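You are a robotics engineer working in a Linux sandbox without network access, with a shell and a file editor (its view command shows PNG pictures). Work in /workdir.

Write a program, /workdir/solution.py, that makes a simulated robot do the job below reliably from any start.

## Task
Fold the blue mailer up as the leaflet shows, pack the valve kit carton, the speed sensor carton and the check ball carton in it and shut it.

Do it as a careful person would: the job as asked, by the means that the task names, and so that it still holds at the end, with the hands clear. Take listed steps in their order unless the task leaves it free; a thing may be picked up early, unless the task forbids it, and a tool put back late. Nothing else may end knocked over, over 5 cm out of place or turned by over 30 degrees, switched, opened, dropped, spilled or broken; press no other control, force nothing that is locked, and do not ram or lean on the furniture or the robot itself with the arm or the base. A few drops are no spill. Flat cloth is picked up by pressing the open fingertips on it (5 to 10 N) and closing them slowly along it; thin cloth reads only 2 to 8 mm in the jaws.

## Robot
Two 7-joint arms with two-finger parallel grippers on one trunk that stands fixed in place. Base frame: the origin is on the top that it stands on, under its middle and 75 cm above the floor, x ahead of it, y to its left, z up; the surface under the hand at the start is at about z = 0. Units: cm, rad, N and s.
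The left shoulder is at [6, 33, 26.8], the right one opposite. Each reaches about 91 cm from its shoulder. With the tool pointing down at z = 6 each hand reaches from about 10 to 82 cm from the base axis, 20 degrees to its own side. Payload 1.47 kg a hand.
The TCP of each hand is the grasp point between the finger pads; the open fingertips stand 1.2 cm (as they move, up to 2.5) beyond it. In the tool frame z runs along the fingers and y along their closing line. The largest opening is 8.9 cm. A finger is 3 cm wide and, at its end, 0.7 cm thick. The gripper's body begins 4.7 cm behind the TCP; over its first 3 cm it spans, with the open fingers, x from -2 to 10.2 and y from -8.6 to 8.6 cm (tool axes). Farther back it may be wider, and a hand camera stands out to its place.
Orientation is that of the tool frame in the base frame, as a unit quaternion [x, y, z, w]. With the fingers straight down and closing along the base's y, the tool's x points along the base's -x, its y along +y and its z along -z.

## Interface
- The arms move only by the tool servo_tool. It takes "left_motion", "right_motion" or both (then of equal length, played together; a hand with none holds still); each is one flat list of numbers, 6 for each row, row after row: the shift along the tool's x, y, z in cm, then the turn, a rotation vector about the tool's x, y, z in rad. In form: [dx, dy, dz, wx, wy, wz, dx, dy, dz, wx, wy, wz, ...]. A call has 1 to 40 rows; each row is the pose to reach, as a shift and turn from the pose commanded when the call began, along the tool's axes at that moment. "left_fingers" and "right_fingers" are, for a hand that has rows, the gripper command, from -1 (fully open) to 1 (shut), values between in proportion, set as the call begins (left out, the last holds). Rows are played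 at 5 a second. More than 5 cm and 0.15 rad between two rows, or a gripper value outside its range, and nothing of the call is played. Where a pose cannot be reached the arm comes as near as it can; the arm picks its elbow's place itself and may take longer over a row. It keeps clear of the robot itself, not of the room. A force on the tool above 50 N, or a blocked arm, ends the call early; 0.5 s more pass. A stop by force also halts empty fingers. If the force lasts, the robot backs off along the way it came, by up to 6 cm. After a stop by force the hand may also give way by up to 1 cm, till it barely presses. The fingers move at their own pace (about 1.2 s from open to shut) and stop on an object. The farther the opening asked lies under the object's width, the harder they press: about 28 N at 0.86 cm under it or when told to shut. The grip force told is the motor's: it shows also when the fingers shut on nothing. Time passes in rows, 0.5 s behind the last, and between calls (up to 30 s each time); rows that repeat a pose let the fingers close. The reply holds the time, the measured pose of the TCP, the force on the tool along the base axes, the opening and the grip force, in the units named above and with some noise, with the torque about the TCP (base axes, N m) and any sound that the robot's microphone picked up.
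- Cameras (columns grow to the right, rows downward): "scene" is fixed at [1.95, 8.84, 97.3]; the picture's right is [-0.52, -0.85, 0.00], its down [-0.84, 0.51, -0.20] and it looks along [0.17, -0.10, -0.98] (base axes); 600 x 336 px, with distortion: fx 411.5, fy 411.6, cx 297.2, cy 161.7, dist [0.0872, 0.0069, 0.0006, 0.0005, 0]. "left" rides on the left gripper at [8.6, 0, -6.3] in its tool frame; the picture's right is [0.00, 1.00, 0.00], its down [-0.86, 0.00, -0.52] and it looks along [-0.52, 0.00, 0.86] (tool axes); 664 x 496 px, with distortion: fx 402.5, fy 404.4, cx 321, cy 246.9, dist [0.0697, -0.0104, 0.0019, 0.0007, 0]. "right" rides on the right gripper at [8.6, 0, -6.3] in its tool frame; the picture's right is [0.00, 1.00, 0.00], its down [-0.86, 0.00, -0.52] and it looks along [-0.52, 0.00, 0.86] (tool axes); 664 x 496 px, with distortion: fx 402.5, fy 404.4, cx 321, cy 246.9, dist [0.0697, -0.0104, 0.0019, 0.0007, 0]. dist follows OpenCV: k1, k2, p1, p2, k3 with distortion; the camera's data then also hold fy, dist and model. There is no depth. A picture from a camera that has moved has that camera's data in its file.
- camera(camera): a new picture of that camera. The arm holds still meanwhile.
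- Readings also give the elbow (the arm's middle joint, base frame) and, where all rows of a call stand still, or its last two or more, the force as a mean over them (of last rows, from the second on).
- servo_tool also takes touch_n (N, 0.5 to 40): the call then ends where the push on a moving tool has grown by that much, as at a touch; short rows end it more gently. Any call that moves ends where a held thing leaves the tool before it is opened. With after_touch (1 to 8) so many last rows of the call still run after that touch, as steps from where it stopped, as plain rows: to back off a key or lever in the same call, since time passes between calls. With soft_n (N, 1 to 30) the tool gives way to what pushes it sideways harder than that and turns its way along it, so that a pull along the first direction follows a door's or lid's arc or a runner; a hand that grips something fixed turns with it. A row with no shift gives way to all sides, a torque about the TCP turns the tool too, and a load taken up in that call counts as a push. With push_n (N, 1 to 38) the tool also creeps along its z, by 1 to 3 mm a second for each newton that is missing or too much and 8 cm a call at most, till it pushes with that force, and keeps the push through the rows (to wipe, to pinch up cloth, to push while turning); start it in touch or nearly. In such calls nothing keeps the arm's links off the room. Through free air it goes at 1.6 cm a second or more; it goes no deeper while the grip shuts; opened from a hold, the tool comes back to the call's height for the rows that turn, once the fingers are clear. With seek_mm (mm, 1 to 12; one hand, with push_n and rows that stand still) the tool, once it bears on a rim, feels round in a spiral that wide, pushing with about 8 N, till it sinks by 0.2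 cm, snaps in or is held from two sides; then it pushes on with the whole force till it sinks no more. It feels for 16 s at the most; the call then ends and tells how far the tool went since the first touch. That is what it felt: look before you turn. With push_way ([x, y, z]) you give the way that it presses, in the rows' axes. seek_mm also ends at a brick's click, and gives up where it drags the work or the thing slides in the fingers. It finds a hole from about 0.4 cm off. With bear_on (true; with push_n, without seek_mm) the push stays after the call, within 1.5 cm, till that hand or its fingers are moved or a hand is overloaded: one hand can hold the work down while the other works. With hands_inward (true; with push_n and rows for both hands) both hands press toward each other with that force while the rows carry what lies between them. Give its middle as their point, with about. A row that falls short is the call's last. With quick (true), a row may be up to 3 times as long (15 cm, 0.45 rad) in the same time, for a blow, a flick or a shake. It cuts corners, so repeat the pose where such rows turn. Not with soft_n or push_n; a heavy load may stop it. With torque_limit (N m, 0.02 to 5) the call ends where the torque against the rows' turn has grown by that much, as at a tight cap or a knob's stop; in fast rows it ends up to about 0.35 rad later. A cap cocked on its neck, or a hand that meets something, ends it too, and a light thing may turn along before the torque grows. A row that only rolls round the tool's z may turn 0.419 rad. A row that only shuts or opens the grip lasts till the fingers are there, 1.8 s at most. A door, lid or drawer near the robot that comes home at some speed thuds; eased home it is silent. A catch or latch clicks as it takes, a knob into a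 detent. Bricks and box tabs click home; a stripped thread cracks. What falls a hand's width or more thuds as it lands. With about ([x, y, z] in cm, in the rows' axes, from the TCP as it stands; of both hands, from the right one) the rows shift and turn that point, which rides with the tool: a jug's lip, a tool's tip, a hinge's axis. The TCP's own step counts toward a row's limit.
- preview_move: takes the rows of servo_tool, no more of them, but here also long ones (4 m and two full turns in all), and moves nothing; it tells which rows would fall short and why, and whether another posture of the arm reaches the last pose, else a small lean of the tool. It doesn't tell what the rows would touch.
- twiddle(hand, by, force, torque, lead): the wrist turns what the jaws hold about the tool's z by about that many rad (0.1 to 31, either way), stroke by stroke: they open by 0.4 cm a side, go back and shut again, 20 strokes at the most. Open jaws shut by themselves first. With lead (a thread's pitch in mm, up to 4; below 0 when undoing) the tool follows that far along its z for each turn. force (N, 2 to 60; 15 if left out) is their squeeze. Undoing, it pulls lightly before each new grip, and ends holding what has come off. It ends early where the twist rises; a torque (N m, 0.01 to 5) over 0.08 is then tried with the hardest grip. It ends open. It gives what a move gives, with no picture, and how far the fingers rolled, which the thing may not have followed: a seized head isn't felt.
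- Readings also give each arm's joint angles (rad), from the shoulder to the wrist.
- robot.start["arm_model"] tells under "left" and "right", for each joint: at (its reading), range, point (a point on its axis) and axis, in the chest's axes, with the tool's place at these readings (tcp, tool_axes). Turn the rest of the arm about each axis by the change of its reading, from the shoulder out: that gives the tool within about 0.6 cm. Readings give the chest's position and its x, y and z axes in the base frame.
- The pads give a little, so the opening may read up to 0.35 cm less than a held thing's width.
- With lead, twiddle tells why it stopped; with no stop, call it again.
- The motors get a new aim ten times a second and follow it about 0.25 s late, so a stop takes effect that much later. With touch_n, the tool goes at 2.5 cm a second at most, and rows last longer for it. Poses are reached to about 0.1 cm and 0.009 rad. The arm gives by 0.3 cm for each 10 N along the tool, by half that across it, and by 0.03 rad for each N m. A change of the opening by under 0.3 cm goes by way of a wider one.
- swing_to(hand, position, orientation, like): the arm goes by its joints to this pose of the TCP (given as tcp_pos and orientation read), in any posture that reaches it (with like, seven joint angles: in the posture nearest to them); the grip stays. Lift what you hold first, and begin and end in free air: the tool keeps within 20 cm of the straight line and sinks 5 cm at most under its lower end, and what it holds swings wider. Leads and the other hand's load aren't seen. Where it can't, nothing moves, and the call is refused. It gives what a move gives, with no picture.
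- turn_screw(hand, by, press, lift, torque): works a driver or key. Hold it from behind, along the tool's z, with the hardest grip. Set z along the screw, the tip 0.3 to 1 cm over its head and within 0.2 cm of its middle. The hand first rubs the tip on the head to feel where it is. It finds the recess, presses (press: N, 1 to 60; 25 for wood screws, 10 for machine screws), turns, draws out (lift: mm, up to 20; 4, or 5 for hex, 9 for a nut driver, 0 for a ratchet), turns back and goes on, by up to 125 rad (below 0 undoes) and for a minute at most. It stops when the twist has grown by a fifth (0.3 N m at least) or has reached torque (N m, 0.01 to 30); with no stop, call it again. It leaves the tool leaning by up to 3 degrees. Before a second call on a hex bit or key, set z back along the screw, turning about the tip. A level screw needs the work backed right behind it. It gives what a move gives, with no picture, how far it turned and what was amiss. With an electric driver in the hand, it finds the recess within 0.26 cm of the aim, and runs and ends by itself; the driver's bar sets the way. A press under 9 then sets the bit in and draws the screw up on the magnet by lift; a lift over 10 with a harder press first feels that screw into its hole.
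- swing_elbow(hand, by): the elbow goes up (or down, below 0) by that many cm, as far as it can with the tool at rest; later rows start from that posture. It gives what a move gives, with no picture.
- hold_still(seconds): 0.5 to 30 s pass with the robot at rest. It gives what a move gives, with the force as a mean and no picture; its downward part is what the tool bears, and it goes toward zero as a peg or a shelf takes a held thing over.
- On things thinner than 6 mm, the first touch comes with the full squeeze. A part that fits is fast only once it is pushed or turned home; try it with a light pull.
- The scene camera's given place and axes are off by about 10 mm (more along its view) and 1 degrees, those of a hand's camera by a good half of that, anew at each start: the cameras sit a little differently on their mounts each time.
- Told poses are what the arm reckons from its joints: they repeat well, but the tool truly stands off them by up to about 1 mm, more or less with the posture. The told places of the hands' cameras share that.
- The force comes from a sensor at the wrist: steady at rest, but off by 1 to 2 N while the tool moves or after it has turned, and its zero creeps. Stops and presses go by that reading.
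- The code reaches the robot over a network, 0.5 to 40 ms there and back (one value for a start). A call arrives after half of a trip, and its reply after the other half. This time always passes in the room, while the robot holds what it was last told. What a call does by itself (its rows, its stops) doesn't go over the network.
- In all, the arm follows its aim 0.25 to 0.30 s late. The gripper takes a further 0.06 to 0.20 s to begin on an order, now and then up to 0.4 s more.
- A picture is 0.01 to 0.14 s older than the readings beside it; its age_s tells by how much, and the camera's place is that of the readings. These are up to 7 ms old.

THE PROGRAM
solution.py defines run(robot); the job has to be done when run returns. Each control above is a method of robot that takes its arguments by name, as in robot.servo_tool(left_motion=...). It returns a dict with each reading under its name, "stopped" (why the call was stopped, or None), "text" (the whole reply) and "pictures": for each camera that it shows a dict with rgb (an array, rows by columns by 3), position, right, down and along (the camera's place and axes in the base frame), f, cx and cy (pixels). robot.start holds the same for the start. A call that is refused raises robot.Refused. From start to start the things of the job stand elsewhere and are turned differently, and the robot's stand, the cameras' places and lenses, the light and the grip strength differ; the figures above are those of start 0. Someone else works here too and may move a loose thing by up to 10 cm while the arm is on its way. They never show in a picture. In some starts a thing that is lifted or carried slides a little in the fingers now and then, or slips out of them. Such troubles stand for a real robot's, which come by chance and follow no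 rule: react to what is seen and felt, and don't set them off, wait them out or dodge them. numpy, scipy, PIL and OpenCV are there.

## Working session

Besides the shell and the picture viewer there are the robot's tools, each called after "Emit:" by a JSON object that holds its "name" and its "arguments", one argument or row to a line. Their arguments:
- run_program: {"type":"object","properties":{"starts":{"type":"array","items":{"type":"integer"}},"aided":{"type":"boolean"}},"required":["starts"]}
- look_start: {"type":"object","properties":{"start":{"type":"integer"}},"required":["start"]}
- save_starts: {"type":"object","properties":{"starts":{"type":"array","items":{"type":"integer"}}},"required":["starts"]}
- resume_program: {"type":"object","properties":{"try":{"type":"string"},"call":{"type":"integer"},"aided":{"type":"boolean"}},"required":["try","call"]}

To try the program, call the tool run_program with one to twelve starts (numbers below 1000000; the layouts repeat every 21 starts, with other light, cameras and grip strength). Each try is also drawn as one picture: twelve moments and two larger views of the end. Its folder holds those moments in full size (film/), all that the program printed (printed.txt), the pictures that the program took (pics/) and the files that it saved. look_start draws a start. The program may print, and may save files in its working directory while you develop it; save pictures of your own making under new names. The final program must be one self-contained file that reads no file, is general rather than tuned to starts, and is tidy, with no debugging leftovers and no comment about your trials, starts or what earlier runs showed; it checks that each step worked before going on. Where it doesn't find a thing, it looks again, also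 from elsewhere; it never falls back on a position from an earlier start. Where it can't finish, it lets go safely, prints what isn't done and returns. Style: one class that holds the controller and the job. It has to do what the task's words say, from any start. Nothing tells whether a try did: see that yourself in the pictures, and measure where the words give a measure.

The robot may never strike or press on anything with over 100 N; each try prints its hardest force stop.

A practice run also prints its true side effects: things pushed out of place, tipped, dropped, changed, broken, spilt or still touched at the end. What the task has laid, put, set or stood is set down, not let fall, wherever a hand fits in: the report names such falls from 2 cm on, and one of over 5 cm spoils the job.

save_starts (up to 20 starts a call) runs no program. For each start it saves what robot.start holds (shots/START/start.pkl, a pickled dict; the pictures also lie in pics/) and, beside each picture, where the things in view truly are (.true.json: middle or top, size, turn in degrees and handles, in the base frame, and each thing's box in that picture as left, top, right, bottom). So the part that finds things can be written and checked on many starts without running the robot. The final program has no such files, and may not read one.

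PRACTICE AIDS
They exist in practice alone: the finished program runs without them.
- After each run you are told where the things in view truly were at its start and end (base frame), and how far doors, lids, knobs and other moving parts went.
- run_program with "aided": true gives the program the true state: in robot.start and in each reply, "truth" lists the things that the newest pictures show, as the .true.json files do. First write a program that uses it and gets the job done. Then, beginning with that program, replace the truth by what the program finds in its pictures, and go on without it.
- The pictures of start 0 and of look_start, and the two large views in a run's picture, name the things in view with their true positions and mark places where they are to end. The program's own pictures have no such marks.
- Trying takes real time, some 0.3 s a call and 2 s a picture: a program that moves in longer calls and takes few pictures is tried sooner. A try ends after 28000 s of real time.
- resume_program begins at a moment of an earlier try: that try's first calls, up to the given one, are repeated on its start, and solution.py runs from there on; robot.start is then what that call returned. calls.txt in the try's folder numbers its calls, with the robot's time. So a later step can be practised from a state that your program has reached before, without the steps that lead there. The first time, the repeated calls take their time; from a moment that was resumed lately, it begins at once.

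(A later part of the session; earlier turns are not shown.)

```bash
cd /workdir && cat src/a_head.py src/b_move.py
```

```text
"""Fold the blue mailer, pack the three cartons in it and shut it.

Lengths are in cm and angles in degrees. The mailer's frame lies on the table under the
middle of its base, with u towards the lid, v to the left and z up.
"""
import itertools
import re

import cv2
import numpy as np
from scipy.optimize import least_squares
from scipy.spatial import cKDTree
from scipy.spatial.transform import Rotation

SIDE = {'left': 1, 'right': -1}
OTHER = {'left': 'right', 'right': 'left'}
SHOULDER = {'left': (6., 33.), 'right': (6., -33.)}
WIDE = 8.89                                     # largest opening of the fingers
HALF_CARD = .15
LEAFLET = 39.5                                  # the leaflet stands beyond this x and leans back
WORK_WIDTH = 29.5                               # the mailer is worked on within this y to either side
CARRY_HEIGHT = 2.5                              # a carried carton just clears the others
WING_ROOM = 6.9                                 # the lid's wings come down beyond this v
CARTONS = {'valve kit': (7.2, 3.6, 1.7), 'speed sensor': (6.6, 3.8, 1.8), 'check ball': (4.8, 3.4, 1.6)}


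def vec(*values):
    return np.array(values, float)


def turn(x, y, z):
    """Rotation matrix of a rotation vector in degrees."""
    return cv2.Rodrigues(np.radians(vec(x, y, z)))[0]


def polar(angle):
    return np.cos(np.radians(angle)), np.sin(np.radians(angle))


def bearing(x, y):
    return np.degrees(np.arctan2(y, x))


def wrap(angle):
    return (angle + 180) % 360 - 180


def tool(camera, lean=0., towards=0.):
    """Fingers down with the camera on the given bearing; the gripper's body leans towards another."""
    c, s = polar(towards)
    return turn(-s * lean, c * lean, 0) @ turn(0, 0, camera) @ np.diag([1., -1., -1.])


def fingertip(gap):
    """The point between the fingertips in the tool frame: they swing forward as they shut."""
    return vec(0, 0, np.sqrt(5.5 ** 2 - (3.5465 - (WIDE - gap) / 2) ** 2) - 3.004)


def blank_panels():
    """Panels of the flat blank, parents first: parent, point on the crease, way outwards, outline."""
    def whole(half):
        return half + [(u, -v) for u, v in reversed(half)]

    ear = [(5.68, 9), (5.68, 14), (9.9, 14), (11.35, 11.55), (11.5, 9)]
    wing = [(11.85, 8.2), (12.15, 9.3), (12.9, 10.75), (14, 11.9), (15, 12.7), (16.35, 13.6), (19.55, 13.6), (21.5, 8.2)]
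    panels = {
        'base': (None, (0, 0), (0, 0), whole([(-5.4, 9.3), (5.4, 9.3)])),
        'front': ('base', (-5.4, 0), (-1, 0), whole([(-5.4, 9.15), (-11.8, 9.15), (-11.8, 1.2), (-11.1, .6)])),
        'back': ('base', (5.4, 0), (1, 0), whole([(5.4, 9.15), (11.7, 9.15)])),
        'lid': ('back', (11.7, 0), (1, 0), whole([(11.7, 8.2), (22.16, 8.2)])),
        'flap': ('lid', (22.16, 0), (1, 0), whole([(22.16, 7.8), (25.8, 7.8), (26.8, 7.5), (27.5, 6.8), (27.83, 5.7)]))}
    for side, s in SIDE.items():
        for name, parent, outline in (
                ('front ear', 'front', [(-u, v) for u, v in ear]),
                ('back ear', 'back', ear),
                ('wing', 'lid', wing),
                ('outer', 'base', [(-5.6, 9.3), (-5.6, 15.64), (5.6, 15.64), (5.6, 9.3)]),
                ('strip', side + ' outer', [(-5.2, 15.64), (-5.17, 16.32), (5.17, 16.32), (5.2, 15.64)]),
                ('inner', side + ' strip', [(-5.17, 16.32), (-4.88, 22.38), (4.88, 22.38), (5.17, 16.32)])):
            panels[f'{side} {name}'] = (parent, (0, s * outline[0][1]), (0, s), [(u, s * v) for u, v in outline])
    return panels


def blank_map(panels):
    """The flat blank at 1 mm a pixel, indexed by u and v: each pixel holds its panel's number, or -1."""
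    labels = np.full((600, 600), -1, np.int32)
    for k, (_, _, _, outline) in enumerate(panels.values()):
        cv2.fillPoly(labels, [np.round(np.array(outline)[:, ::-1] * 10 + 300).astype(np.int32)], k)
    return labels


def blank_rim(panels):
    """Points along the cut edges and creases: panel, place, way outwards and whether it is a crease."""
    def on_crease(name, point):
        parent, crease, out, outline = panels[name]
        along = np.array(outline) @ (out[1], -out[0])
        return (parent is not None and abs((point - crease) @ out) < .2
                and along.min() < point @ (out[1], -out[0]) < along.max())

    rim = []
    for k, (name, (_, _, _, outline)) in enumerate(panels.items()):
        corners = np.array(outline, float)
        sense = np.sign(cv2.contourArea(corners.astype(np.float32), oriented=True))
        children = [child for child in panels if panels[child][0] == name]
        for a, b in zip(corners, np.roll(corners, -1, 0)):
            length = np.linalg.norm(b - a)
            out = sense * vec(b[1] - a[1], a[0] - b[0], 0) / length
            count = max(1, round(length / .55))
            for point in a + np.outer(np.arange(count) + .5, b - a) / count:
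                if not any(on_crease(child, point) for child in children):
                    rim.append((k, vec(*point, 0), out, on_crease(name, point)))
    return [np.array(column) for column in zip(*rim)]


PANELS = blank_panels()
PANEL_MAP = blank_map(PANELS)
RIM_PANEL, RIM_POINT, RIM_OUT, RIM_CREASE = blank_rim(PANELS)
CREASES = list(PANELS)[1:]
SIDEWAYS = {hand: tool(90 * s) for hand, s in SIDE.items()}     # fingers close along u, camera outwards
FORWARD = tool(180, 6, 180)                                     # fingers close along v, camera off the lid
PACKING = tool(180, 8, 180)
SURVEY = ((35, 24, 32, 0), (26, 17, 28, 90), (30, 36, 28, -70), (24, 14, 16, 20), (28, 16, 18, -150))
MOUNT = {hand: [f'{hand} camera {k}' for k in range(6)] for hand in SIDE}


class Trouble(Exception):
    """A step did not work."""


class MailerJob:
    """The two arms' controller, their cameras and the steps of the job."""

    def __init__(self, robot):
        self.robot = robot
        self.last = robot.start
        self.aim = {hand: self.pose(hand) for hand in SIDE}
        self.strained = set()                   # hands whose commanded pose is only known roughly, after a push
        self.heard = ''
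        # The mailer's place, the angle of each crease, and how each hand camera sits off its told place.
        self.state = dict.fromkeys(['x', 'y', 'yaw', *CREASES, *MOUNT['left'], *MOUNT['right']], 0.)
        self.locked = set()                     # the panels of finished side walls
        self.seen = {}
        self.cartons = {}
        self.packed = []
        self.failed_grasps = []
        self.flap_grip = 0.

    # ---------------------------------------------------------------- moving

    def pose(self, hand):
        return vec(*self.last[hand + '_tcp_pos']), Rotation.from_quat(self.last[hand + '_orientation']).as_matrix()

    def gap(self, hand):
        return self.last[hand + '_finger_gap']

    def load(self, hand):
        return np.linalg.norm(self.last[hand + '_ft_force'])

    def tip_height(self, hand):
        point, axes = self.pose(hand)
        return (point + axes @ fingertip(self.gap(hand)))[2]

    def frame(self):
        return vec(self.state['x'], self.state['y'], 0), turn(0, 0, self.state['yaw'])

    def at(self, point, axes, gap=0., finger=0):
        """The pose for a point and tool axes in the mailer's frame. The point is that between the
        fingertips, or with finger = 1 or -1 the tip of the pad on that side of the tool's y."""
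        origin, frame = self.frame()
        return origin + frame @ (vec(*point) - axes @ (fingertip(gap) + (0, finger * gap / 2, 0))), frame @ axes

    def local(self, point):
        origin, frame = self.frame()
        return (point - origin) @ frame

    def moved(self, hand, shift):
        """The commanded pose, shifted along the mailer's axes."""
        return self.aim[hand][0] + self.frame()[1] @ vec(*shift), self.aim[hand][1]

    def path(self, hand, poses, step):
        """Rows from the commanded pose through the given ones."""
        rows = [self.aim[hand]]
        for end, end_axes in poses:
            start, axes = rows[-1]
            twist = Rotation.from_matrix(axes.T @ end_axes).as_rotvec(degrees=True)
            count = max(1, int(np.ceil(max(np.linalg.norm(end - start) / step, np.linalg.norm(twist) / 7))))
            rows += [(start + (end - start) * k / count, axes @ turn(*twist * k / count)) for k in range(1, count + 1)]
        return rows[1:]

    def motion(self, hand, rows):
        start, axes = self.aim[hand]
        return [float(value) for point, row_axes in rows
                for value in (*axes.T @ (point - start), *Rotation.from_matrix(axes.T @ row_axes).as_rotvec())]

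    def note_aim(self, hand, row, stop, pushed):
        """Keep track of the commanded pose, from which the rows count. A stop or a push shifts it off the
        last row by an amount that only shows once the hand is free of load."""
        point, axes = self.pose(hand)
        free = self.load(hand) < 5.5
        missed = np.linalg.norm(point - row[0]) > .25 and any(row[0] != self.aim[hand][0])
        known = not (stop or pushed or free and (hand in self.strained or missed))
        self.aim[hand] = row[0] if known else point, axes if 'now the measured' in stop else row[1]
        if stop or pushed:
            self.strained.add(hand)
        elif free:
            self.strained.discard(hand)

    def play(self, paths, gaps=None, holding=False, **options):
        """Play rows for one hand or both. Returns whether a touch, or the loss of what is held, ended them."""
        count = max(map(len, paths.values()))
        paths = {hand: rows + rows[-1:] * (count - len(rows)) for hand, rows in paths.items()}
        fingers = {hand + '_fingers': float(1 - 2 * gap / WIDE) for hand, gap in (gaps or {}).items()}
        motions = {hand + '_motion': self.motion(hand, rows[:40]) for hand, rows in paths.items()}
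        self.last = self.robot.servo_tool(**motions, **fingers, **options)
        self.heard += ' '.join(re.findall(r'heard: .*', self.last['text']))
        stop = self.last['stopped']
        row = re.search(r'row (\d+)', stop or '')
        done = int(row.group(1)) if row else min(count, 40)
        for hand, rows in paths.items():
            self.note_aim(hand, rows[min(done, count) - 1], stop or '', 'push_n' in options)
        if stop and 'left the tool' in stop:
            if holding:
                return True
            done -= 1
        elif stop and 'touch_n' in options:
            return True
        elif stop:
            raise Trouble(stop)
        if done == count:
            return False
        rest = {hand: self.path(hand, rows[done:], 4.5) for hand, rows in paths.items()}
        return self.play(rest, holding=holding, **options)

    def go(self, hand, *poses, step=2., gap=None, **options):
        return self.play({hand: self.path(hand, poses, step)}, None if gap is None else {hand: gap}, **options)

    def by(self, hand, *shift, **options):
        return self.go(hand, self.moved(hand, shift), **options)

    def grip(self, hand, gap, rows=4):
        """Set the fingers and tell the opening that they come to."""
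        self.play({hand: [self.aim[hand]] * rows}, {hand: gap})
        return self.gap(hand)

    def push(self, hand, force, way, rows, **options):
        way = self.aim[hand][1].T @ self.frame()[1] @ vec(*way)
        self.play({hand: [self.aim[hand]] * rows}, push_n=force, push_way=[float(w) for w in way], **options)

    def lift(self, hand, height, **options):
        return self.by(hand, 0, 0, height, **options)

    def arc(self, hand, start, end):
        """Poses that lead round the hand's own shoulder, so that its camera never turns past that side."""
        def unfold(pose):
            point, axes = pose
            offset = point[:2] - SHOULDER[hand]
            heading = bearing(*offset)
            x, y, z = turn(0, 0, -heading) @ -axes[:, 2]
            lean, towards = bearing(z, np.hypot(x, y)), bearing(x, y)
            camera = bearing(*(tool(0, lean, towards).T @ turn(0, 0, -heading) @ axes)[0, :2])
            return vec(np.linalg.norm(offset), heading, point[2], camera, *lean * vec(*polar(towards)))

        def fold(reach, heading, z, camera, x, y):
            point = vec(*(SHOULDER[hand] + reach * vec(*polar(heading))), z)
            return point, turn(0, 0, heading) @ tool(camera, np.hypot(x, y), bearing(x, y))

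        a, b = unfold(start), unfold(end)
        count = int(1 + max(np.linalg.norm(end[0] - start[0]) / 2.8, (abs(b[1] - a[1]) + abs(b[3] - a[3])) / 6.5))
        return [fold(*(a + (b - a) * k / count)) for k in range(1, count + 1)]

    def travel(self, hand, pose, **options):
        return self.go(hand, *self.arc(hand, self.aim[hand], pose), step=3.5, **options)

    def travel_both(self, poses, gap=None):
        paths = {hand: self.path(hand, self.arc(hand, self.aim[hand], pose), 3.5) for hand, pose in poses.items()}
        self.play(paths, None if gap is None else dict.fromkeys(poses, gap))

    def settle_posture(self, hand):
        """Bring the arm, from wherever it starts, into the elbow-up posture in which it works."""
        point, axes = self.aim[hand]
        if point[0] > 32:
            height = max(point[2], 30)
            self.go(hand, (vec(*point[:2], height), axes), (vec(32, SIDE[hand] * max(16, SIDE[hand] * point[1]), height), axes),
                    step=3, gap=0)
        self.last = self.robot.swing_to(
            hand=hand, position=[32., 24. * SIDE[hand], 32.], like=[.3, -.75, 0., 2.5, 0., 1.4, .3],
            orientation=[float(q) for q in Rotation.from_matrix(tool(0)).as_quat()])
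        self.aim[hand] = self.pose(hand)

    def unwind(self, hand):
        """Swing a free arm back if its shoulder has flipped over, which leaves the third joint near its stop."""
        if abs(self.last[hand + '_joint angles'][2]) > 2.1:
            point, axes = self.aim[hand]
            above = vec(*point[:2], max(point[2], 30)), axes
            self.go(hand, above, step=3)
            self.travel(hand, (vec(31, 30 * SIDE[hand], 32), tool(0)))
            self.settle_posture(hand)
            self.travel(hand, above)
            self.go(hand, (point, axes), step=3)

    def trace(self, hand, points, axes, opening=0., **options):
        """Take the fingertips through points in the mailer's frame."""
        return self.go(hand, *(self.at(point, axes, opening) for point in points), **options)

    def hold_down(self, hand, point, axes, gap, force, height=0.):
        """Press the card on the table with the fingertips, till the hand is next moved."""
        self.trace(hand, [(*point, height + 6), (*point, height + 1.5)], axes, gap, gap=gap)
        if not self.lift(hand, -1.8, step=.15, touch_n=3):
            raise Trouble('there is nothing to hold down')
        self.push(hand, force, (0, 0, -1), 8, bear_on=True)

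    def pinch(self, hand, low=.12, high=.6):
        """Shut the fingers and tell whether they have card of the expected thickness."""
        return low < self.grip(hand, 0, 6) < high

    def slide(self, hand, x, y):
        """Slide the mailer that the hand grips to a place, square to the robot."""
        point, axes = self.aim[hand]
        self.go(hand, (vec(x, y, 0) + self.local(point), self.frame()[1].T @ axes), step=1.2)
        self.state.update(x=x, y=y, yaw=0.)

    def pivot(self, hand, point, axis, angles):
        """Turn the hand about a line in the mailer's frame, through angles counted from its pose."""
        origin, frame = self.frame()
        centre, (start, axes) = origin + frame @ vec(*point), self.aim[hand]
        turns = [turn(*frame @ vec(*axis) * angle) for angle in angles]
        self.go(hand, *((centre + each @ (start - centre), each @ axes) for each in turns), step=3)
```

```bash
cd /workdir && cat src/d_cartons.py
```

```text
    # ---------------------------------------------------------------- cartons

    @staticmethod
    def corners(carton):
        half = np.array([(1, 1), (1, -1), (-1, -1), (-1, 1)]) * carton['size'][:2] / 2
        return carton['place'] + half @ turn(0, 0, carton['yaw'])[:2, :2].T

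    def room(self, points, without):
        """How far these points stay from every loose carton but one."""
        room = 99.
        for name, carton in self.cartons.items():
            if name != without and name not in self.packed:
                offsets = (points[:, :2] - carton['place']) @ turn(0, 0, carton['yaw'])[:2, :2]
                room = min(room, np.linalg.norm(np.maximum(abs(offsets) - carton['size'][:2] / 2, 0), axis=1).min())
        return room

    @staticmethod
    def grasp_pose(place, camera, lean, width, height=0.):
        """The pose that holds a carton low down by its sides, with the gripper leaning to its camera's side."""
        axes = tool(camera, lean, camera)
        return vec(*place, height + .2 + 1.5 * abs(polar(lean)[1])) - axes @ fingertip(width), axes

    def awkwardness(self, hand, name, place, camera, lean, width):
        """What speaks against a grasp: the arm's reach, the robot's own parts, the leaflet and other cartons."""
        point, axes = self.grasp_pose(place, camera, lean, width)
        wrist = (point - 28 * axes[:, 2])[:2] - SHOULDER[hand]
        cost = 2 * max(0, 23 - np.linalg.norm(wrist)) + .3 * max(0, abs(wrap(camera - bearing(*wrist))) - 150)
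        spread = min(width + 2.6, WIDE) / 2
        parts = np.array([(0, spread + .6, 1, 1.6), (0, -spread - .6, 1, 1.6), (0, spread + 1.2, -5, 3.4), (0, -spread - 1.2, -5, 3.4),
                          (7.5, 0, -7, 3.3), (0, 0, -14, 5.5), (0, 0, -22, 5.5), (0, 0, -30, 6)])
        centres, radii = point + parts[:, :3] @ axes.T, parts[:, 3]
        for post, radius in (((0, 0), 5.5), ((4, 0), 4), (SHOULDER['left'], 7.5), (SHOULDER['right'], 7.5)):
            cost += 2 * max(0, (radii + radius - np.linalg.norm(centres[:, :2] - post, axis=1)).max())
        cost += max(0, (centres[:, 0] + radii + 1 - LEAFLET - centres[:, 2] / 2).max())
        cost += 2.5 * sum(np.linalg.norm(place - where) < 1.5 and abs(wrap(camera - way)) < 20 and abs(lean - tilt) < 10
                          for where, way, tilt in self.failed_grasps)
        fingers = np.concatenate([centres[:2] + k * axes[:, 0] for k in (-1.3, 0, 1.3)])
        return cost + 3 * max(0, 1.2 - self.room(fingers, name))

    def packing_grasp(self, name, carton):
        """Cost, hand, camera bearing, lean and width of the best grasp with which a carton can go into the tray."""
        hand = 'left' if carton['place'][1] > 0 else 'right'
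        width = carton['size'][1]
        return min((self.awkwardness(hand, name, carton['place'], camera, 8, width), hand, camera, 8, width)
                   for camera in (carton['yaw'], carton['yaw'] + 180))

    def any_grasp(self, name, carton):
        """The same for the best grasp of all."""
        hand = 'left' if carton['place'][1] > 0 else 'right'
        options = []
        for quarter, lean in itertools.product(range(4), (0, 8, 16, 24, 30, -12, -24)):
            camera, width = carton['yaw'] + 90 * quarter, carton['size'][1 - quarter % 2]
            cost = self.awkwardness(hand, name, carton['place'], camera, lean, width) + abs(lean) / 20 + 1.5 * (quarter % 2)
            options.append((cost, hand, camera, lean, width))
        return min(options)

    def parking_place(self, name, hand, camera, lean, width):
        """Place and camera bearing for setting a held carton down beside the work, handy for packing."""
        held = self.cartons[name]
        card = self.place(self.state, RIM_PANEL, RIM_POINT)[:, :2]
        options = []
        for x, y, bearing_there in itertools.product(np.arange(27, 35, 1.5), np.arange(32, 38.1, 1.5), range(0, 360, 30)):
            there = dict(held, place=vec(x, y * SIDE[hand]), yaw=held['yaw'] + bearing_there - camera)
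            corners = self.corners(there)
            if abs(corners[:, 1]).min() < WORK_WIDTH + .3 or corners[:, 0].max() > LEAFLET - 1.5:
                continue
            rim = np.concatenate([corners, (corners + np.roll(corners, 1, 0)) / 2, [there['place']]])
            cost = (self.awkwardness(hand, name, there['place'], bearing_there, lean, width)
                    + self.packing_grasp(name, there)[0] + 2 * max(0, 3.4 - self.room(rim, name))
                    + 3 * max(0, 4 - cKDTree(card).query(rim)[0].min()) - .04 * x)
            options.append((cost, bearing_there, there))
        return min(options, key=lambda option: option[0])[1:]

    def stand_by(self, hand):
        self.travel(hand, (vec(30, 30 * SIDE[hand], 26), SIDEWAYS[hand]))

    def find_carton(self, name):
        """Look for a carton that is not where it was: first above the hands, then all over the table."""
        for hand in sorted(SIDE, key=lambda hand: self.aim[hand][0][2]):
            point, axes = self.aim[hand]
            self.go(hand, (vec(*point[:2], max(point[2], 28)), axes), step=3)
            if name in self.note_cartons([self.picture(hand)]):
                return
        for x, y, z, camera in SURVEY:
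            self.travel_both({hand: (vec(x, y * s, max(z, 28)), tool(camera * s)) for hand, s in SIDE.items()})
            if name in self.note_cartons([self.picture(hand) for hand in SIDE]):
                return
        raise Trouble(f'the {name} carton is not to be found')

    def pick(self, name, choose):
        """Grip a carton on the table with the grasp that choose gives. Returns that grasp, or None."""
        before = self.cartons[name]
        _, hand, camera, lean, width = choose(name, before)
        if self.aim[OTHER[hand]][0][1] * SIDE[OTHER[hand]] < 26:
            self.stand_by(OTHER[hand])
        opening = min(width + 2.6, WIDE)
        self.travel(hand, self.grasp_pose(before['place'], camera, lean, width, 11), gap=opening)
        self.unwind(hand)
        if name not in self.note_cartons([self.picture(hand)]):
            point, axes = self.aim[hand]
            self.go(hand, (point + vec(*polar(camera), 1) * 4, axes))
            if name not in self.note_cartons([self.picture(hand)]):
                self.failed_grasps.append((before['place'], camera, lean))
                self.find_carton(name)
                return None
        carton = self.cartons[name]
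        twist = wrap(2 * (carton['yaw'] - before['yaw'])) / 2
        if np.linalg.norm(carton['place'] - before['place']) > 1.5 or abs(twist) > 12 or any(carton['size'] != before['size']):
            return None
        camera += twist
        self.go(hand, self.grasp_pose(carton['place'], camera, lean, width, 3.2), step=2.5)
        if not self.go(hand, self.grasp_pose(carton['place'], camera, lean, width, .05), step=.5, touch_n=5):
            self.grip(hand, width - .6, 5)
            if abs(self.gap(hand) - width) < .4:
                return hand, camera, lean, width
        self.failed_grasps.append((carton['place'], camera, lean))
        self.grip(hand, opening)
        self.lift(hand, 10)
        return None

    def transport(self, hand, width, poses):
        """Carry a carton through poses and set it down. Returns whether it stayed in the fingers."""
        lost = self.go(hand, *poses, step=2.5, holding=True) or self.gap(hand) < width - .35
        if not lost:
            self.lift(hand, -.3 - self.tip_height(hand), step=.3, touch_n=2.5, holding=True)
            lost = self.gap(hand) < width - .35
        self.grip(hand, min(width + .8, WIDE), 3)
        self.lift(hand, 2.5)
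        return not lost

    def park(self, name):
        """Move a carton to the side, clear of the work."""
        for _ in range(8):
            grasp = self.pick(name, self.any_grasp)
            if grasp:
                hand, camera, lean, width = grasp
                bearing_there, there = self.parking_place(name, *grasp)
                raised = self.moved(hand, (0, 0, CARRY_HEIGHT))
                way = self.arc(hand, raised, self.grasp_pose(there['place'], bearing_there, lean, width, CARRY_HEIGHT))
                kept = self.transport(hand, width, [raised, *way, self.grasp_pose(there['place'], bearing_there, lean, width, 1)])
                self.lift(hand, 9, step=3)
                if kept:
                    self.cartons[name] = there
                    self.note_cartons([self.picture(hand)])
                    return
                self.find_carton(name)
        raise Trouble(f'the {name} carton could not be moved')

    def in_the_way(self):
        """The cartons that lie where the mailer is to be worked on, those farthest forward first."""
        names = [name for name, carton in self.cartons.items() if abs(self.corners(carton)[:, 1]).min() < WORK_WIDTH
                 or abs(carton['place'][1]) < WORK_WIDTH]
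        return sorted(names, key=lambda name: -self.cartons[name]['place'][0])

    def shift_tray(self, hand, y):
        """Slide the finished tray sideways by the wall on the hand's side."""
        s = SIDE[hand]
        self.stand_by(OTHER[hand])
        self.travel(hand, self.at((-2, 24 * s, 19), FORWARD))
        self.look(hand, (-2, 9 * s, 14), FORWARD)
        self.take_side_wall(hand, 4.3)
        self.slide(hand, 25, y)
        self.let_go(hand)
        self.trace(hand, [(-2, 26 * s, 19)], FORWARD, step=3)

    def fetch(self, name):
        """Park a carton that has come to lie close by the tray, which is slid out of the way meanwhile."""
        hand = 'left' if self.cartons[name]['place'][1] > 0 else 'right'
        self.shift_tray(hand, -14 * SIDE[hand])
        self.find_carton(name)
        self.park(name)
        self.shift_tray(hand, 0)

    def nudge(self, hand, u, start, end):
        """Push the side of a carton in the tray from one v to another with the shut fingers."""
        way = np.sign(end - start)
        start, end = np.clip((start - 1.9 * way, end - 1.3 * way), -7.3, 7.3)
        axes = turn(2.5 * max(start, end, key=abs), 0, 0) @ PACKING
        self.trace(hand, [(u, start, 9), (u, start, 4.5)], axes)
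        if not self.trace(hand, [(u, start, .9)], axes, step=.5, touch_n=5):
            self.trace(hand, [(u, end, .9)], axes, step=.5, touch_n=5)
        self.go(hand, self.moved(hand, (0, -.4 * way, .3)), self.moved(hand, (0, -.4 * way, 8)), step=3)

    def arrange(self, hand, name, v):
        """Bring a carton in the tray to v, out of the way of the wings. Returns whether it is in the tray."""
        for tries_left in (2, 1, 0):
            self.trace(hand, [(-2, 0, 13)], PACKING, step=3, gap=0)
            view = self.picture(hand)
            self.locate([view], {})
            points = self.spot_in_tray(view, name)
            if len(points) < 500:
                return False
            low, high = points[:, 1].min(), points[:, 1].max()
            room = max(0, WING_ROOM - (high - low) / 2)
            shift = np.clip(v, -room, room) - (low + high) / 2
            if abs(shift) < .5 or not tries_left:
                return True
            side = low if shift > 0 else high
            self.nudge(hand, np.clip(points[:, 0].mean(), -2, 1.5), side, side + shift)

    def pack(self, name, v):
        """Set a carton in the tray with its middle at v. The gripper fits only near the tray's middle,
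        so a carton that goes to a side is pushed the rest of the way."""
        for _ in range(8):
            if abs(self.cartons[name]['place'][1]) < 26:
                self.fetch(name)
            elif self.packing_grasp(name, self.cartons[name])[0] > 4:
                self.park(name)
            grasp = self.pick(name, self.packing_grasp)
            if not grasp:
                continue
            hand, _, _, width = grasp
            s, first = SIDE[hand], np.clip(v, -2.5, 2.5)
            raised = self.moved(hand, (0, 0, CARRY_HEIGHT))
            way = self.arc(hand, raised, self.at((1.5, 22 * s, 3), tool(180), width))
            way += [self.at(point, PACKING, width)
                    for point in ((.4, 15 * s, 2.8), (.4, 13.5 * s, 7.9), (.4, first, 7.9), (.4, first, 4.5))]
            self.transport(hand, width, [raised, *way])
            self.lift(hand, max(0, 11 - self.tip_height(hand)), step=3)
            place = self.aim[hand][0][:2]
            if s * place[1] > 20:
                self.find_carton(name)
                continue
            packed = self.arrange(hand, name, v)
            self.go(hand, self.at((-2, 14 * s, 14), PACKING), self.at((1.5, 22 * s, 17), tool(180)), step=3)
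            if packed:
                self.packed.append(name)
                return
            self.cartons[name]['place'] = vec(place[0], 14 * s)
        raise Trouble(f'the {name} carton could not be packed')
```

```bash
cd /workdir && cat src/c_see.py; cat dev/c dev/s dev/g dev/x.py dev/full.py; ls runs | tail -20
```

```text
    # ---------------------------------------------------------------- seeing

    def picture(self, hand):
        """A hand camera's picture, with the points where blue card meets the brown of table or cut edge."""
        view = dict(self.robot.camera(camera=hand)['pictures'][hand], hand=hand)
        colour = cv2.GaussianBlur(view['rgb'].astype(np.float32), (0, 0), .9)
        red, blue = colour[..., 0], colour[..., 2]
        table = blue < .75 * red - 4
        if table.mean() > .05:
            blue = blue * np.clip(.52 / np.median(blue[table] / red[table]), .8, 1.1)
        blueness = view['blueness'] = np.maximum((blue - red) / (blue + red + 12), np.minimum(18 - red, -1) / 120)
        card = (blueness > 0).astype(np.uint8)
        rows, columns = np.nonzero((card - cv2.erode(card, np.ones((3, 3), np.uint8)))[4:-4, 4:-4])
        pixels = np.stack([columns, rows], 1) + 4.
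        smooth = cv2.GaussianBlur(np.clip(blueness, -.3, .3), (0, 0), 1.6)
        slope = np.stack([self.sample(np.gradient(smooth, axis=axis), pixels) for axis in (1, 0)], 1)
        out = -slope / (np.linalg.norm(slope, axis=1, keepdims=True) + 1e-9)
        profile = self.sample(blueness, pixels[:, None] + np.arange(-3, 5)[:, None] * out[:, None])
        crisp = (profile[:, :2].min(1) > .2) & (profile[:, 5:].min(1) < -.15)
        crossing = np.clip(profile[:, 3] / np.maximum(profile[:, 3] - profile[:, 4], 1e-3), 0, 1.5)
        view['edge'], view['edge out'] = (pixels + crossing[:, None] * out)[crisp], out[crisp]
        return view

    @staticmethod
    def sample(image, pixels):
        """The image's values at these pixels; 0 outside it."""
        flat = pixels.reshape(-1, 2).astype(np.float32)
        padded = np.concatenate([flat, np.zeros((1024 - len(flat) % 1024, 2), np.float32)]).reshape(-1, 1024, 2)
        return cv2.remap(image, padded, None, cv2.INTER_LINEAR).ravel()[:len(flat)].reshape(pixels.shape[:-1])

    @staticmethod
    def eye(view, state):
        """Where the camera truly is and how it is turned."""
        error = [state[name] for name in MOUNT[view['hand']]]
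        axes = np.stack([view['right'], view['down'], view['along']], 1)
        return view['position'] + axes @ error[:3], axes @ turn(*error[3:])

    def project(self, view, state, points):
        position, axes = self.eye(view, state)
        ahead = (points - position) @ axes
        depth = np.maximum(ahead[..., 2], .1)
        x, y = np.clip(ahead[..., 0] / depth, -1.5, 1.5), np.clip(ahead[..., 1] / depth, -1.5, 1.5)
        k1, k2, p1, p2, k3 = view['dist']
        square = x * x + y * y
        gain = 1 + square * (k1 + square * (k2 + square * k3))
        return np.stack([view['f'] * (x * gain + 2 * p1 * x * y + p2 * (square + 2 * x * x)) + view['cx'],
                         view['fy'] * (y * gain + 2 * p2 * x * y + p1 * (square + 2 * y * y)) + view['cy']], -1)

    def unproject(self, view, pixels, height):
        """The points at this height that the pixels show."""
        position, axes = self.eye(view, self.state)
        lens = np.array([[view['f'], 0, view['cx']], [0, view['fy'], view['cy']], [0, 0, 1]])
        flat = cv2.undistortPoints(pixels.reshape(-1, 1, 2).astype(float), lens, np.array(view['dist'])).reshape(-1, 2)
        rays = np.c_[flat, np.ones(len(flat))] @ axes.T
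        return position + rays * (height - position[2]) / np.minimum(rays[:, 2:], -1e-3)

    @staticmethod
    def panel_poses(state):
        """Axes and origins that take each panel from the flat blank to where it is."""
        poses = {'base': (turn(0, 0, state['yaw']), vec(state['x'], state['y'], HALF_CARD))}
        for name, (parent, crease, out, _) in list(PANELS.items())[1:]:
            axes, origin = poses[parent]
            fold = turn(out[1] * state[name], -out[0] * state[name], 0)
            poses[name] = axes @ fold, origin + axes @ (vec(*crease, 0) - fold @ vec(*crease, 0))
        return [np.array(column) for column in zip(*poses.values())]

    def place(self, state, panel, points):
        axes, origins = self.panel_poses(state)
        return np.einsum('nij,nj->ni', axes[panel], points) + origins[panel]

    def outline(self, view, state):
        """Which points of the card's rim the view should show; for these, their place on the panel,
        the way outwards across the line of sight, and whether no card lies behind."""
        axes, origins = self.panel_poses(state)
        position, _ = self.eye(view, state)
        eyes = np.einsum('kji,kj->ki', axes, position - origins)

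        def cards_on_the_way(points):
            """Per panel, how far in front of each point the line of sight meets it."""
            rays = np.einsum('kji,nj->kni', axes, self.place(state, RIM_PANEL, points) - position)
            share = -eyes[:, None, 2] / (rays[..., 2] + 1e-9)
            cell = np.clip(np.round((eyes[:, None, :2] + share[..., None] * rays[..., :2]) * 10 + 300), 0, 599).astype(int)
            met = (PANEL_MAP[cell[..., 0], cell[..., 1]] == np.arange(len(PANELS))[:, None]) & (share > 0)
            return np.where(met, (1 - share) * distance, -np.inf)

        sight = eyes[RIM_PANEL] - RIM_POINT
        distance = np.linalg.norm(sight, axis=1)
        sight /= distance[:, None]
        out = np.cross(sight, np.cross(RIM_OUT, (0, 0, 1)))
        out /= np.linalg.norm(out, axis=1, keepdims=True) + 1e-9
        out *= np.sign((out * RIM_OUT).sum(1, keepdims=True))
        points = RIM_POINT + HALF_CARD * np.where(RIM_CREASE[:, None], out, np.sign(sight) * (0, 0, 1))
        others = np.arange(len(PANELS))[:, None] != RIM_PANEL
        hidden = ((cards_on_the_way(points) > .5) & others).any(0)
        free = ~((cards_on_the_way(points + .4 * out) > -np.inf) & others).any(0)
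        cut_shows = ~RIM_CREASE & ((sight * RIM_OUT).sum(1) * 2 * HALF_CARD * view['f'] / distance > 2.5)
        pixels = self.project(view, state, self.place(state, RIM_PANEL, points))
        framed = ((pixels > 4) & (pixels < np.array(view['blueness'].shape[::-1]) - 5)).all(1)
        buried = np.array([name in self.locked and name.endswith(('ear', 'inner')) for name in PANELS])[RIM_PANEL]
        shown = framed & ~hidden & ~buried & (free | cut_shows) & (abs(sight[:, 2]) > .08)
        return shown, points[shown], out[shown], free[shown]

    def votes(self, view, state, points, out, width):
        """For each point of an outline: 1 with card inside and table outside, -1 against that, else 0."""
        inside, outside = (self.sample(view['blueness'], self.project(view, state, points + way * width * out))
                           for way in (-1, 1))
        return ((inside > .2) & (outside < -.15)).astype(int) - ((inside < -.15) | (outside > .3))

    def silhouette(self, view, state):
        shown, points, out, free = self.outline(view, state)
        inner, outer = (self.place(state, RIM_PANEL[shown][free], p[free]) for p in (points, points + out))
        return RIM_PANEL[shown][free], inner, outer - inner

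    def agreement(self, views, state):
        """Per panel, how many points of the silhouette the pictures confirm, and how many they deny."""
        counts = np.zeros((2, len(PANELS)))
        for view in views:
            panel, points, out = self.silhouette(view, state)
            votes = self.votes(view, state, points, out, .3)
            counts += [np.bincount(panel, votes == vote, len(PANELS)) for vote in (1, -1)]
        return counts

    def search(self, views, state, reach, twist):
        """The state with the mailer at the place within reach where its silhouette fits best."""
        shifts = np.stack(np.meshgrid(*(np.arange(-r, r + .1) for r in reach), [0.]), -1).reshape(-1, 1, 3)
        yaws = np.arange(-twist, twist + .1, 3)
        centre = vec(state['x'], state['y'], 0)
        score = np.zeros((len(yaws), len(shifts)))
        flat = not any(state[name] > 10 for name in CREASES)
        for view in views:
            if flat:
                points = self.place(state, RIM_PANEL, RIM_POINT)[~RIM_CREASE]
                out = RIM_OUT[~RIM_CREASE] @ turn(0, 0, state['yaw']).T
            else:
                _, points, out = self.silhouette(view, state)
            some = slice(None, None, 1 + len(points) // 90)
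            for k, yaw in enumerate(yaws):
                twisted = turn(0, 0, yaw).T
                votes = self.votes(view, state, centre + (points[some] - centre) @ twisted + shifts, out[some] @ twisted, .9)
                score[k] += np.where(votes < 0, -.3, votes).sum(1)
        k, n = np.unravel_index(score.argmax(), score.shape)
        return dict(state, x=state['x'] + shifts[n, 0, 0], y=state['y'] + shifts[n, 0, 1], yaw=state['yaw'] + yaws[k])

    def matches(self, view, state, window):
        """Pair the rim with the picture's edges up to window cm away. Returns each pair's panel, trust and
        miss, and a function that tells how far across the edge another state moves the rim's points."""
        shown, points, out, _ = self.outline(view, state)

        def image(values, shift=0.):
            return self.project(view, values, self.place(values, RIM_PANEL[shown], points + shift))

        if not shown.any() or not len(view['edge']):
            return np.zeros(0, int), np.zeros(0), np.zeros(0), lambda values: np.zeros(0)
        pixels = image(state)
        across = (image(state, .1 * out) - pixels) * 10
        normal = (image(state, .1 * np.cross(RIM_OUT[shown], (0, 0, 1))) - pixels) @ [[0, 1], [-1, 0]]
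        normal *= np.sign((normal * across).sum(1, keepdims=True)) / (np.linalg.norm(normal, axis=1, keepdims=True) + 1e-9)
        scale = np.maximum((normal * across).sum(1), 3)
        spread = 2.2 * window * np.median(scale)
        distance, nearest = cKDTree(np.c_[view['edge'], spread * view['edge out']]).query(np.c_[pixels, spread * normal])
        miss = ((view['edge'][nearest] - pixels) * normal).sum(1) / scale
        trust = np.clip(1 - (miss / window) ** 2, 0, 1) ** 2 * (distance < 1.3 * window * scale + 2)
        return RIM_PANEL[shown], trust, miss, lambda values: ((image(values) - pixels) * normal).sum(1) / scale

    def support(self, views, state, window=.3):
        """Per panel, how many points of its rim lie on edges in the pictures."""
        pairs = [self.matches(view, state, window)[:2] for view in views]
        return dict(zip(PANELS, sum(np.bincount(panel, trust, len(PANELS)) for panel, trust in pairs)))

    def fit(self, views, state, doubt):
        """The state with the values named in doubt moved till the card's edges lie on those in the pictures."""
        names, state = list(doubt), dict(state)
        prior, weight = vec(*(state[name] for name in names)), np.diag(1 / vec(*doubt.values()) ** 2)
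        for window in (1.5, 1.5, 1., 1., .6, .6, .35, .35, .22, .22):
            matrix, pull = weight.copy(), weight @ (prior - [state[name] for name in names])
            for view in views:
                _, trust, miss, shift = self.matches(view, state, window)
                slopes = np.stack([shift({**state, name: state[name] + .01}) * 100 for name in names], 1)
                weighted = slopes.T * trust / max(.2, window / 2) ** 2
                matrix += weighted @ slopes
                pull += weighted @ miss
            for name, change in zip(names, np.linalg.solve(matrix, pull)):
                state[name] += change
        return state

    def fits(self, views, state):
        confirmed, denied = self.agreement(views, state).sum(1)
        return confirmed >= 20 and denied <= .25 * confirmed

    def calibrate(self, views):
        """Find the flat blank, and from its known shape how the hand cameras sit on their mounts."""
        mounts = MOUNT['left'] + MOUNT['right']
        state = self.search(views[-2:], {**self.state, 'x': 12, 'y': 0, 'yaw': 0}, (14, 30), 36)
        state = self.fit(views, {**state, **dict.fromkeys(mounts, 0.)}, {'x': 9, 'y': 9, 'yaw': 20, **dict.fromkeys(mounts, .6)})
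        found = all(self.fits(views[k:k + 2], state) or not self.agreement(views[k:k + 2], state)[1].any()
                    for k in range(0, len(views), 2)) and self.fits(views, state)
        if found:
            self.state = state
        return found

    def sweep(self, views, state, doubt, ranges):
        """The state with each crease that is named in ranges at the angle that the pictures bear out best."""
        for name, (low, high) in ranges.items():
            options = [state] + [{**state, name: angle} for angle in np.arange(low, high + 1, 3.)]
            scores = [sum(self.support(views, option, .45).values()) for option in options]
            if max(scores) > scores[0] + 3:
                state = self.fit(views, options[int(np.argmax(scores))], {**doubt, name: 8})
        return state

    def locate(self, views, creases):
        """Update the mailer's place and creases. For each crease just worked on, creases gives the range of
        angles it may have. Returns whether the pictures bear the result out."""
        doubt = {name: 8 if name in creases else 3 for name in CREASES
                 if name in creases or self.state[name] and name not in self.locked}
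        doubt.update(x=1.5, y=1.5, yaw=5)
        near = self.fit(views, self.state, doubt)
        state = self.sweep(views, near, doubt, creases)
        if not self.fits(views, state):
            state = near
        if not self.fits(views, state):
            far = self.fit(views, self.search(views, self.state, (12, 12), 24), doubt)
            state = self.sweep(views, far, doubt, creases)
        if not self.fits(views, state):
            denied = [name for name, count in zip(CREASES, self.agreement(views, near)[1, 1:]) if count > 2]
            loose = {name: (near[name] - 45, near[name] + 45) for name in denied if name not in self.locked}
            state = self.sweep(views, near, doubt, loose)
        if not self.fits(views, state):
            return False
        self.state, self.seen = state, self.support(views, state)
        return True

    def look(self, hand, point=None, axes=None, creases=None):
        """Locate the mailer from a point in its frame, or from where the hand is; failing that, from higher up."""
        if point is not None:
            self.go(hand, self.at(point, axes), step=3)
            self.unwind(hand)
        for shift in ((0, 0, 5), (-3, 3 * SIDE[hand], 5), None):
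            if self.locate([self.picture(hand)], creases or {}):
                return
            if shift:
                self.by(hand, *shift)
        raise Trouble('the mailer is not to be found')

    @staticmethod
    def colours(view):
        """Where a picture is yellow, pale and red, as the cartons are, and how bright: all against the table's brown."""
        colour = cv2.GaussianBlur(view['rgb'].astype(np.float32), (0, 0), .8) + 6
        brown = view['blueness'] < -.15
        table = np.median(colour[brown], 0) if brown.mean() > .03 else vec(150, 115, 75)
        red, green, blue = np.moveaxis(np.log(colour / table), 2, 0)
        return ((blue - green < -.55) & (red - green < .2) & (green > -.7),
                (blue - green > .22) & (view['blueness'] < .2) & (blue > -.3),
                (red - green > .45) & (red > -1.3), green)

    def spot_in_tray(self, view, name):
        """The points, as u and v, that a carton covers in that part of the tray which the front wall leaves in view."""
        grid = np.stack(np.meshgrid(np.arange(-2.7, 5.3, .1), np.arange(-8.5, 8.6, .1), [2.05]), -1)[:, :, 0]
        origin, frame = self.frame()
        pixels = self.project(view, self.state, origin + grid @ frame.T)

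        def patch(mask):
            mask = cv2.morphologyEx(mask, cv2.MORPH_OPEN, np.ones((3, 3)))
            outlines, _ = cv2.findContours(cv2.dilate(mask, np.ones((7, 7))), cv2.RETR_EXTERNAL, cv2.CHAIN_APPROX_SIMPLE)
            if outlines:
                mask &= cv2.drawContours(np.zeros_like(mask), [max(outlines, key=cv2.contourArea)], 0, 1, -1)
                cv2.fillConvexPoly(mask, cv2.convexHull(cv2.findNonZero(mask)), 1)
            return mask

        yellow, pale, red = (self.sample(mask.astype(np.uint8), pixels) for mask in self.colours(view)[:3])
        yellow, red = patch(yellow), patch(red)
        return grid[{'valve kit': yellow, 'speed sensor': patch(pale & ~yellow & ~red), 'check ball': red}[name] > 0, :2]

    def spot_cartons(self, view):
        """The cartons that a picture shows whole: per name its place, bearing, size as it lies and misfit."""
        yellows, pales, reds, green = self.colours(view)
        blues = view['blueness'] > .2
        ground = ((view['blueness'] < -.15) & ~reds & ~yellows & ~pales) | blues
        found = {}
        for mask in (reds, yellows, pales, reds | yellows | pales, yellows | pales | (green > .3)):
            mask = cv2.morphologyEx(mask.astype(np.uint8), cv2.MORPH_CLOSE, np.ones((5, 5), np.uint8))
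            mask = cv2.morphologyEx(mask, cv2.MORPH_OPEN, np.ones((3, 3), np.uint8))
            for contour in cv2.findContours(mask, cv2.RETR_EXTERNAL, cv2.CHAIN_APPROX_SIMPLE)[0]:
                hull = cv2.convexHull(contour)
                left, top, width, height = cv2.boundingRect(hull)
                if (not 200 < cv2.contourArea(hull) < 60000 or min(left, top) < 2
                        or left + width > mask.shape[1] - 2 or top + height > mask.shape[0] - 2):
                    continue
                region = cv2.fillConvexPoly(np.zeros_like(mask), hull, 1)
                ring = cv2.dilate(region, np.ones((15, 15), np.uint8)) > cv2.dilate(region, np.ones((5, 5), np.uint8))
                region = region > 0
                if ground[ring].mean() < .6 or mask[region].mean() < .5 or blues[region].mean() > .1:
                    continue
                name = ('check ball' if reds[region].mean() > .05 else
                        'valve kit' if yellows[region].mean() > .02 else 'speed sensor')
                if name == 'speed sensor':      # glare washes the print out: then only the place tells what it is
                    place = self.unproject(view, hull, 1.)[:, :2].mean(0)
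                    known = [key for key, carton in self.cartons.items() if np.linalg.norm(carton['place'] - place) < 2]
                    if np.ptp(np.percentile(green[region], (8, 90))) < .3:
                        name = known[0] if known else None
                carton = name and self.fit_carton(view, hull.reshape(-1, 2), CARTONS[name])
                if carton and carton['misfit'] < found.get(name, {'misfit': .16})['misfit']:
                    found[name] = carton
        return found

    def fit_carton(self, view, hull, size):
        """The block of this size, lying flat or on its long side, whose picture best fills the hull.
        Its sides may be too dark to count, so the hull may end anywhere between top and foot."""
        centre, sides, angle = cv2.minAreaRect(self.unproject(view, hull, size[2] / 2)[:, :2].astype(np.float32))
        if not (-8 < centre[0] < 55 and abs(centre[1]) < 66 and .7 * size[0] < max(sides) < 2 * size[0]):
            return None
        ways = np.array(polar(np.arange(0, 360, 15)))
        reach = (hull @ ways).max(0) + .5
        pixel = np.linalg.norm(vec(*centre, 0) - view['position']) / view['f']
        corners = np.array(list(itertools.product((-.5, .5), (-.5, .5), (0, 1))))
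        options = []
        for lying, handicap in ((vec(*size), 0), (vec(size[0], size[2], size[1]), .12)):
            def misses(place):
                points = (corners * lying) @ turn(0, 0, place[2]).T + vec(place[0], place[1], 0)
                spans = self.project(view, self.state, points) @ ways
                return (np.clip(reach, spans[1::2].max(0), spans.max(0)) - reach) * pixel

            for yaw in (angle, angle + 90):
                best = least_squares(misses, [*centre, yaw], x_scale=[1, 1, 20], max_nfev=15)
                options.append({'place': best.x[:2], 'yaw': best.x[2], 'size': lying,
                                'misfit': np.sqrt(np.mean(best.fun ** 2)) + handicap})
        return min(options, key=lambda option: option['misfit'])

    def note_cartons(self, views):
        """Remember where these pictures show the cartons best. Returns the names of those seen."""
        best = {}
        for view in views:
            for name, carton in self.spot_cartons(view).items():
                if name not in best or carton['misfit'] < best[name]['misfit']:
                    best[name] = carton
        self.cartons.update(best)
        return set(best)

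#!/bin/bash
# dev/c run start step [width]: compact log of one step
awk -v k=$3 '$1=="====="{on=($2==k)} on' /workdir/runs/$1_start$2/log.txt | sed -E 's/<[^ ]*//; s/stopped in row ([0-9]+) \((left|right) hand\): /STOP\1 /; s/ was asked.*(as far along as|as far a|as far along a)//; s/; the commanded pose is now.*one//; s/the held thing left the tool/LEFT/; s/\. +/ /g; s/\.\]/]/; s/ +/ /g; s/ J\[[^]]*\]//; s/:[0-9]+ ([lr]) / \1 /; s/-0([] ])/0\1/g; s/\[ /[/g; s/ \]/]/g' | cut -c1-${4:-130}
#!/bin/bash
# dev/s [run]: one-glance summary of each try of a run
cd /workdir; n=${1:-$(ls runs | tail -1 | cut -d_ -f1)}
for d in runs/${n}_*; do echo "## $d $(grep '^=====' $d/log.txt | tail -1 | cut -c6-60) | $(tail -1 $d/log.txt | cut -c1-30)"; grep -h "^!!!!!\|FAILED\|passed its limit\|blocked\|thud\|SIDE" $d/log.txt | cut -c1-${2:-170} | head -${3:-6}; done
#!/bin/bash
# dev/g run start from to [width]: log lines of calls from..to
awk -v a=$3 -v b=$4 '{n=($1=="*")?$2:$1; if (n ~ /^[0-9]+$/) cur=n+0; if (cur>=a && cur<=b) print}' /workdir/runs/$1_start$2/log.txt | sed -E 's/<[^ ]*//; s/stopped in row ([0-9]+) \((left|right) hand\): /STOP\1 /; s/ was asked; the commanded pose now lies on the row.s line, as far along as//; s/; the commanded pose is now the measured one//; s/\. +/ /g; s/\.\]/]/; s/ +/ /g' | cut -c1-${5:-150}
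def resume(robot, f):
    j = Dev(robot); d = pickle.load(open(f, 'rb')); d.pop('n'); d.pop('aim')
    for k, v in d.items(): setattr(j, k, v)
    return j
def run(robot):
    j = resume(robot, '/workdir/runs/071_start54/step13.pkl')
    def truth():
        T = j.robot.T
        log('  T', T['blue mailer']['centre'], T['blue mailer']['yaw'], *[(n[:5], T[n]['centre'], T[n]['yaw']) for n in CARTONS if n in T])
    j.go('right', j.at((-2, -14, 14), PACKING), step=3, gap=0)
    for n, v in (('speed sensor', -3.8), ('valve kit', 4), ('speed sensor', -4.9), ('valve kit', 5.1)):
        log(n, v, j.arrange('right', n, v)); truth()
    j.go('right', j.at((-2, -14, 14), PACKING), j.at((1.5, -22, 17), tool(180)), step=3)
    j.shift_tray('right', 14); j.shift_tray('right', 0)
    j.first = 13; j.run()
def run(robot):
    j = Dev(robot); j.run(); log('end', j.last['t'], _time.strftime('%T'))
071_start57
071_start58
071_start59
071_start60
071_start61
071_start62
072_start54
073_start54
074_start63
074_start64
074_start65
074_start66
074_start67
074_start68
074_start69
074_start70
074_start71
074_start72
074_start73
074_start74
```

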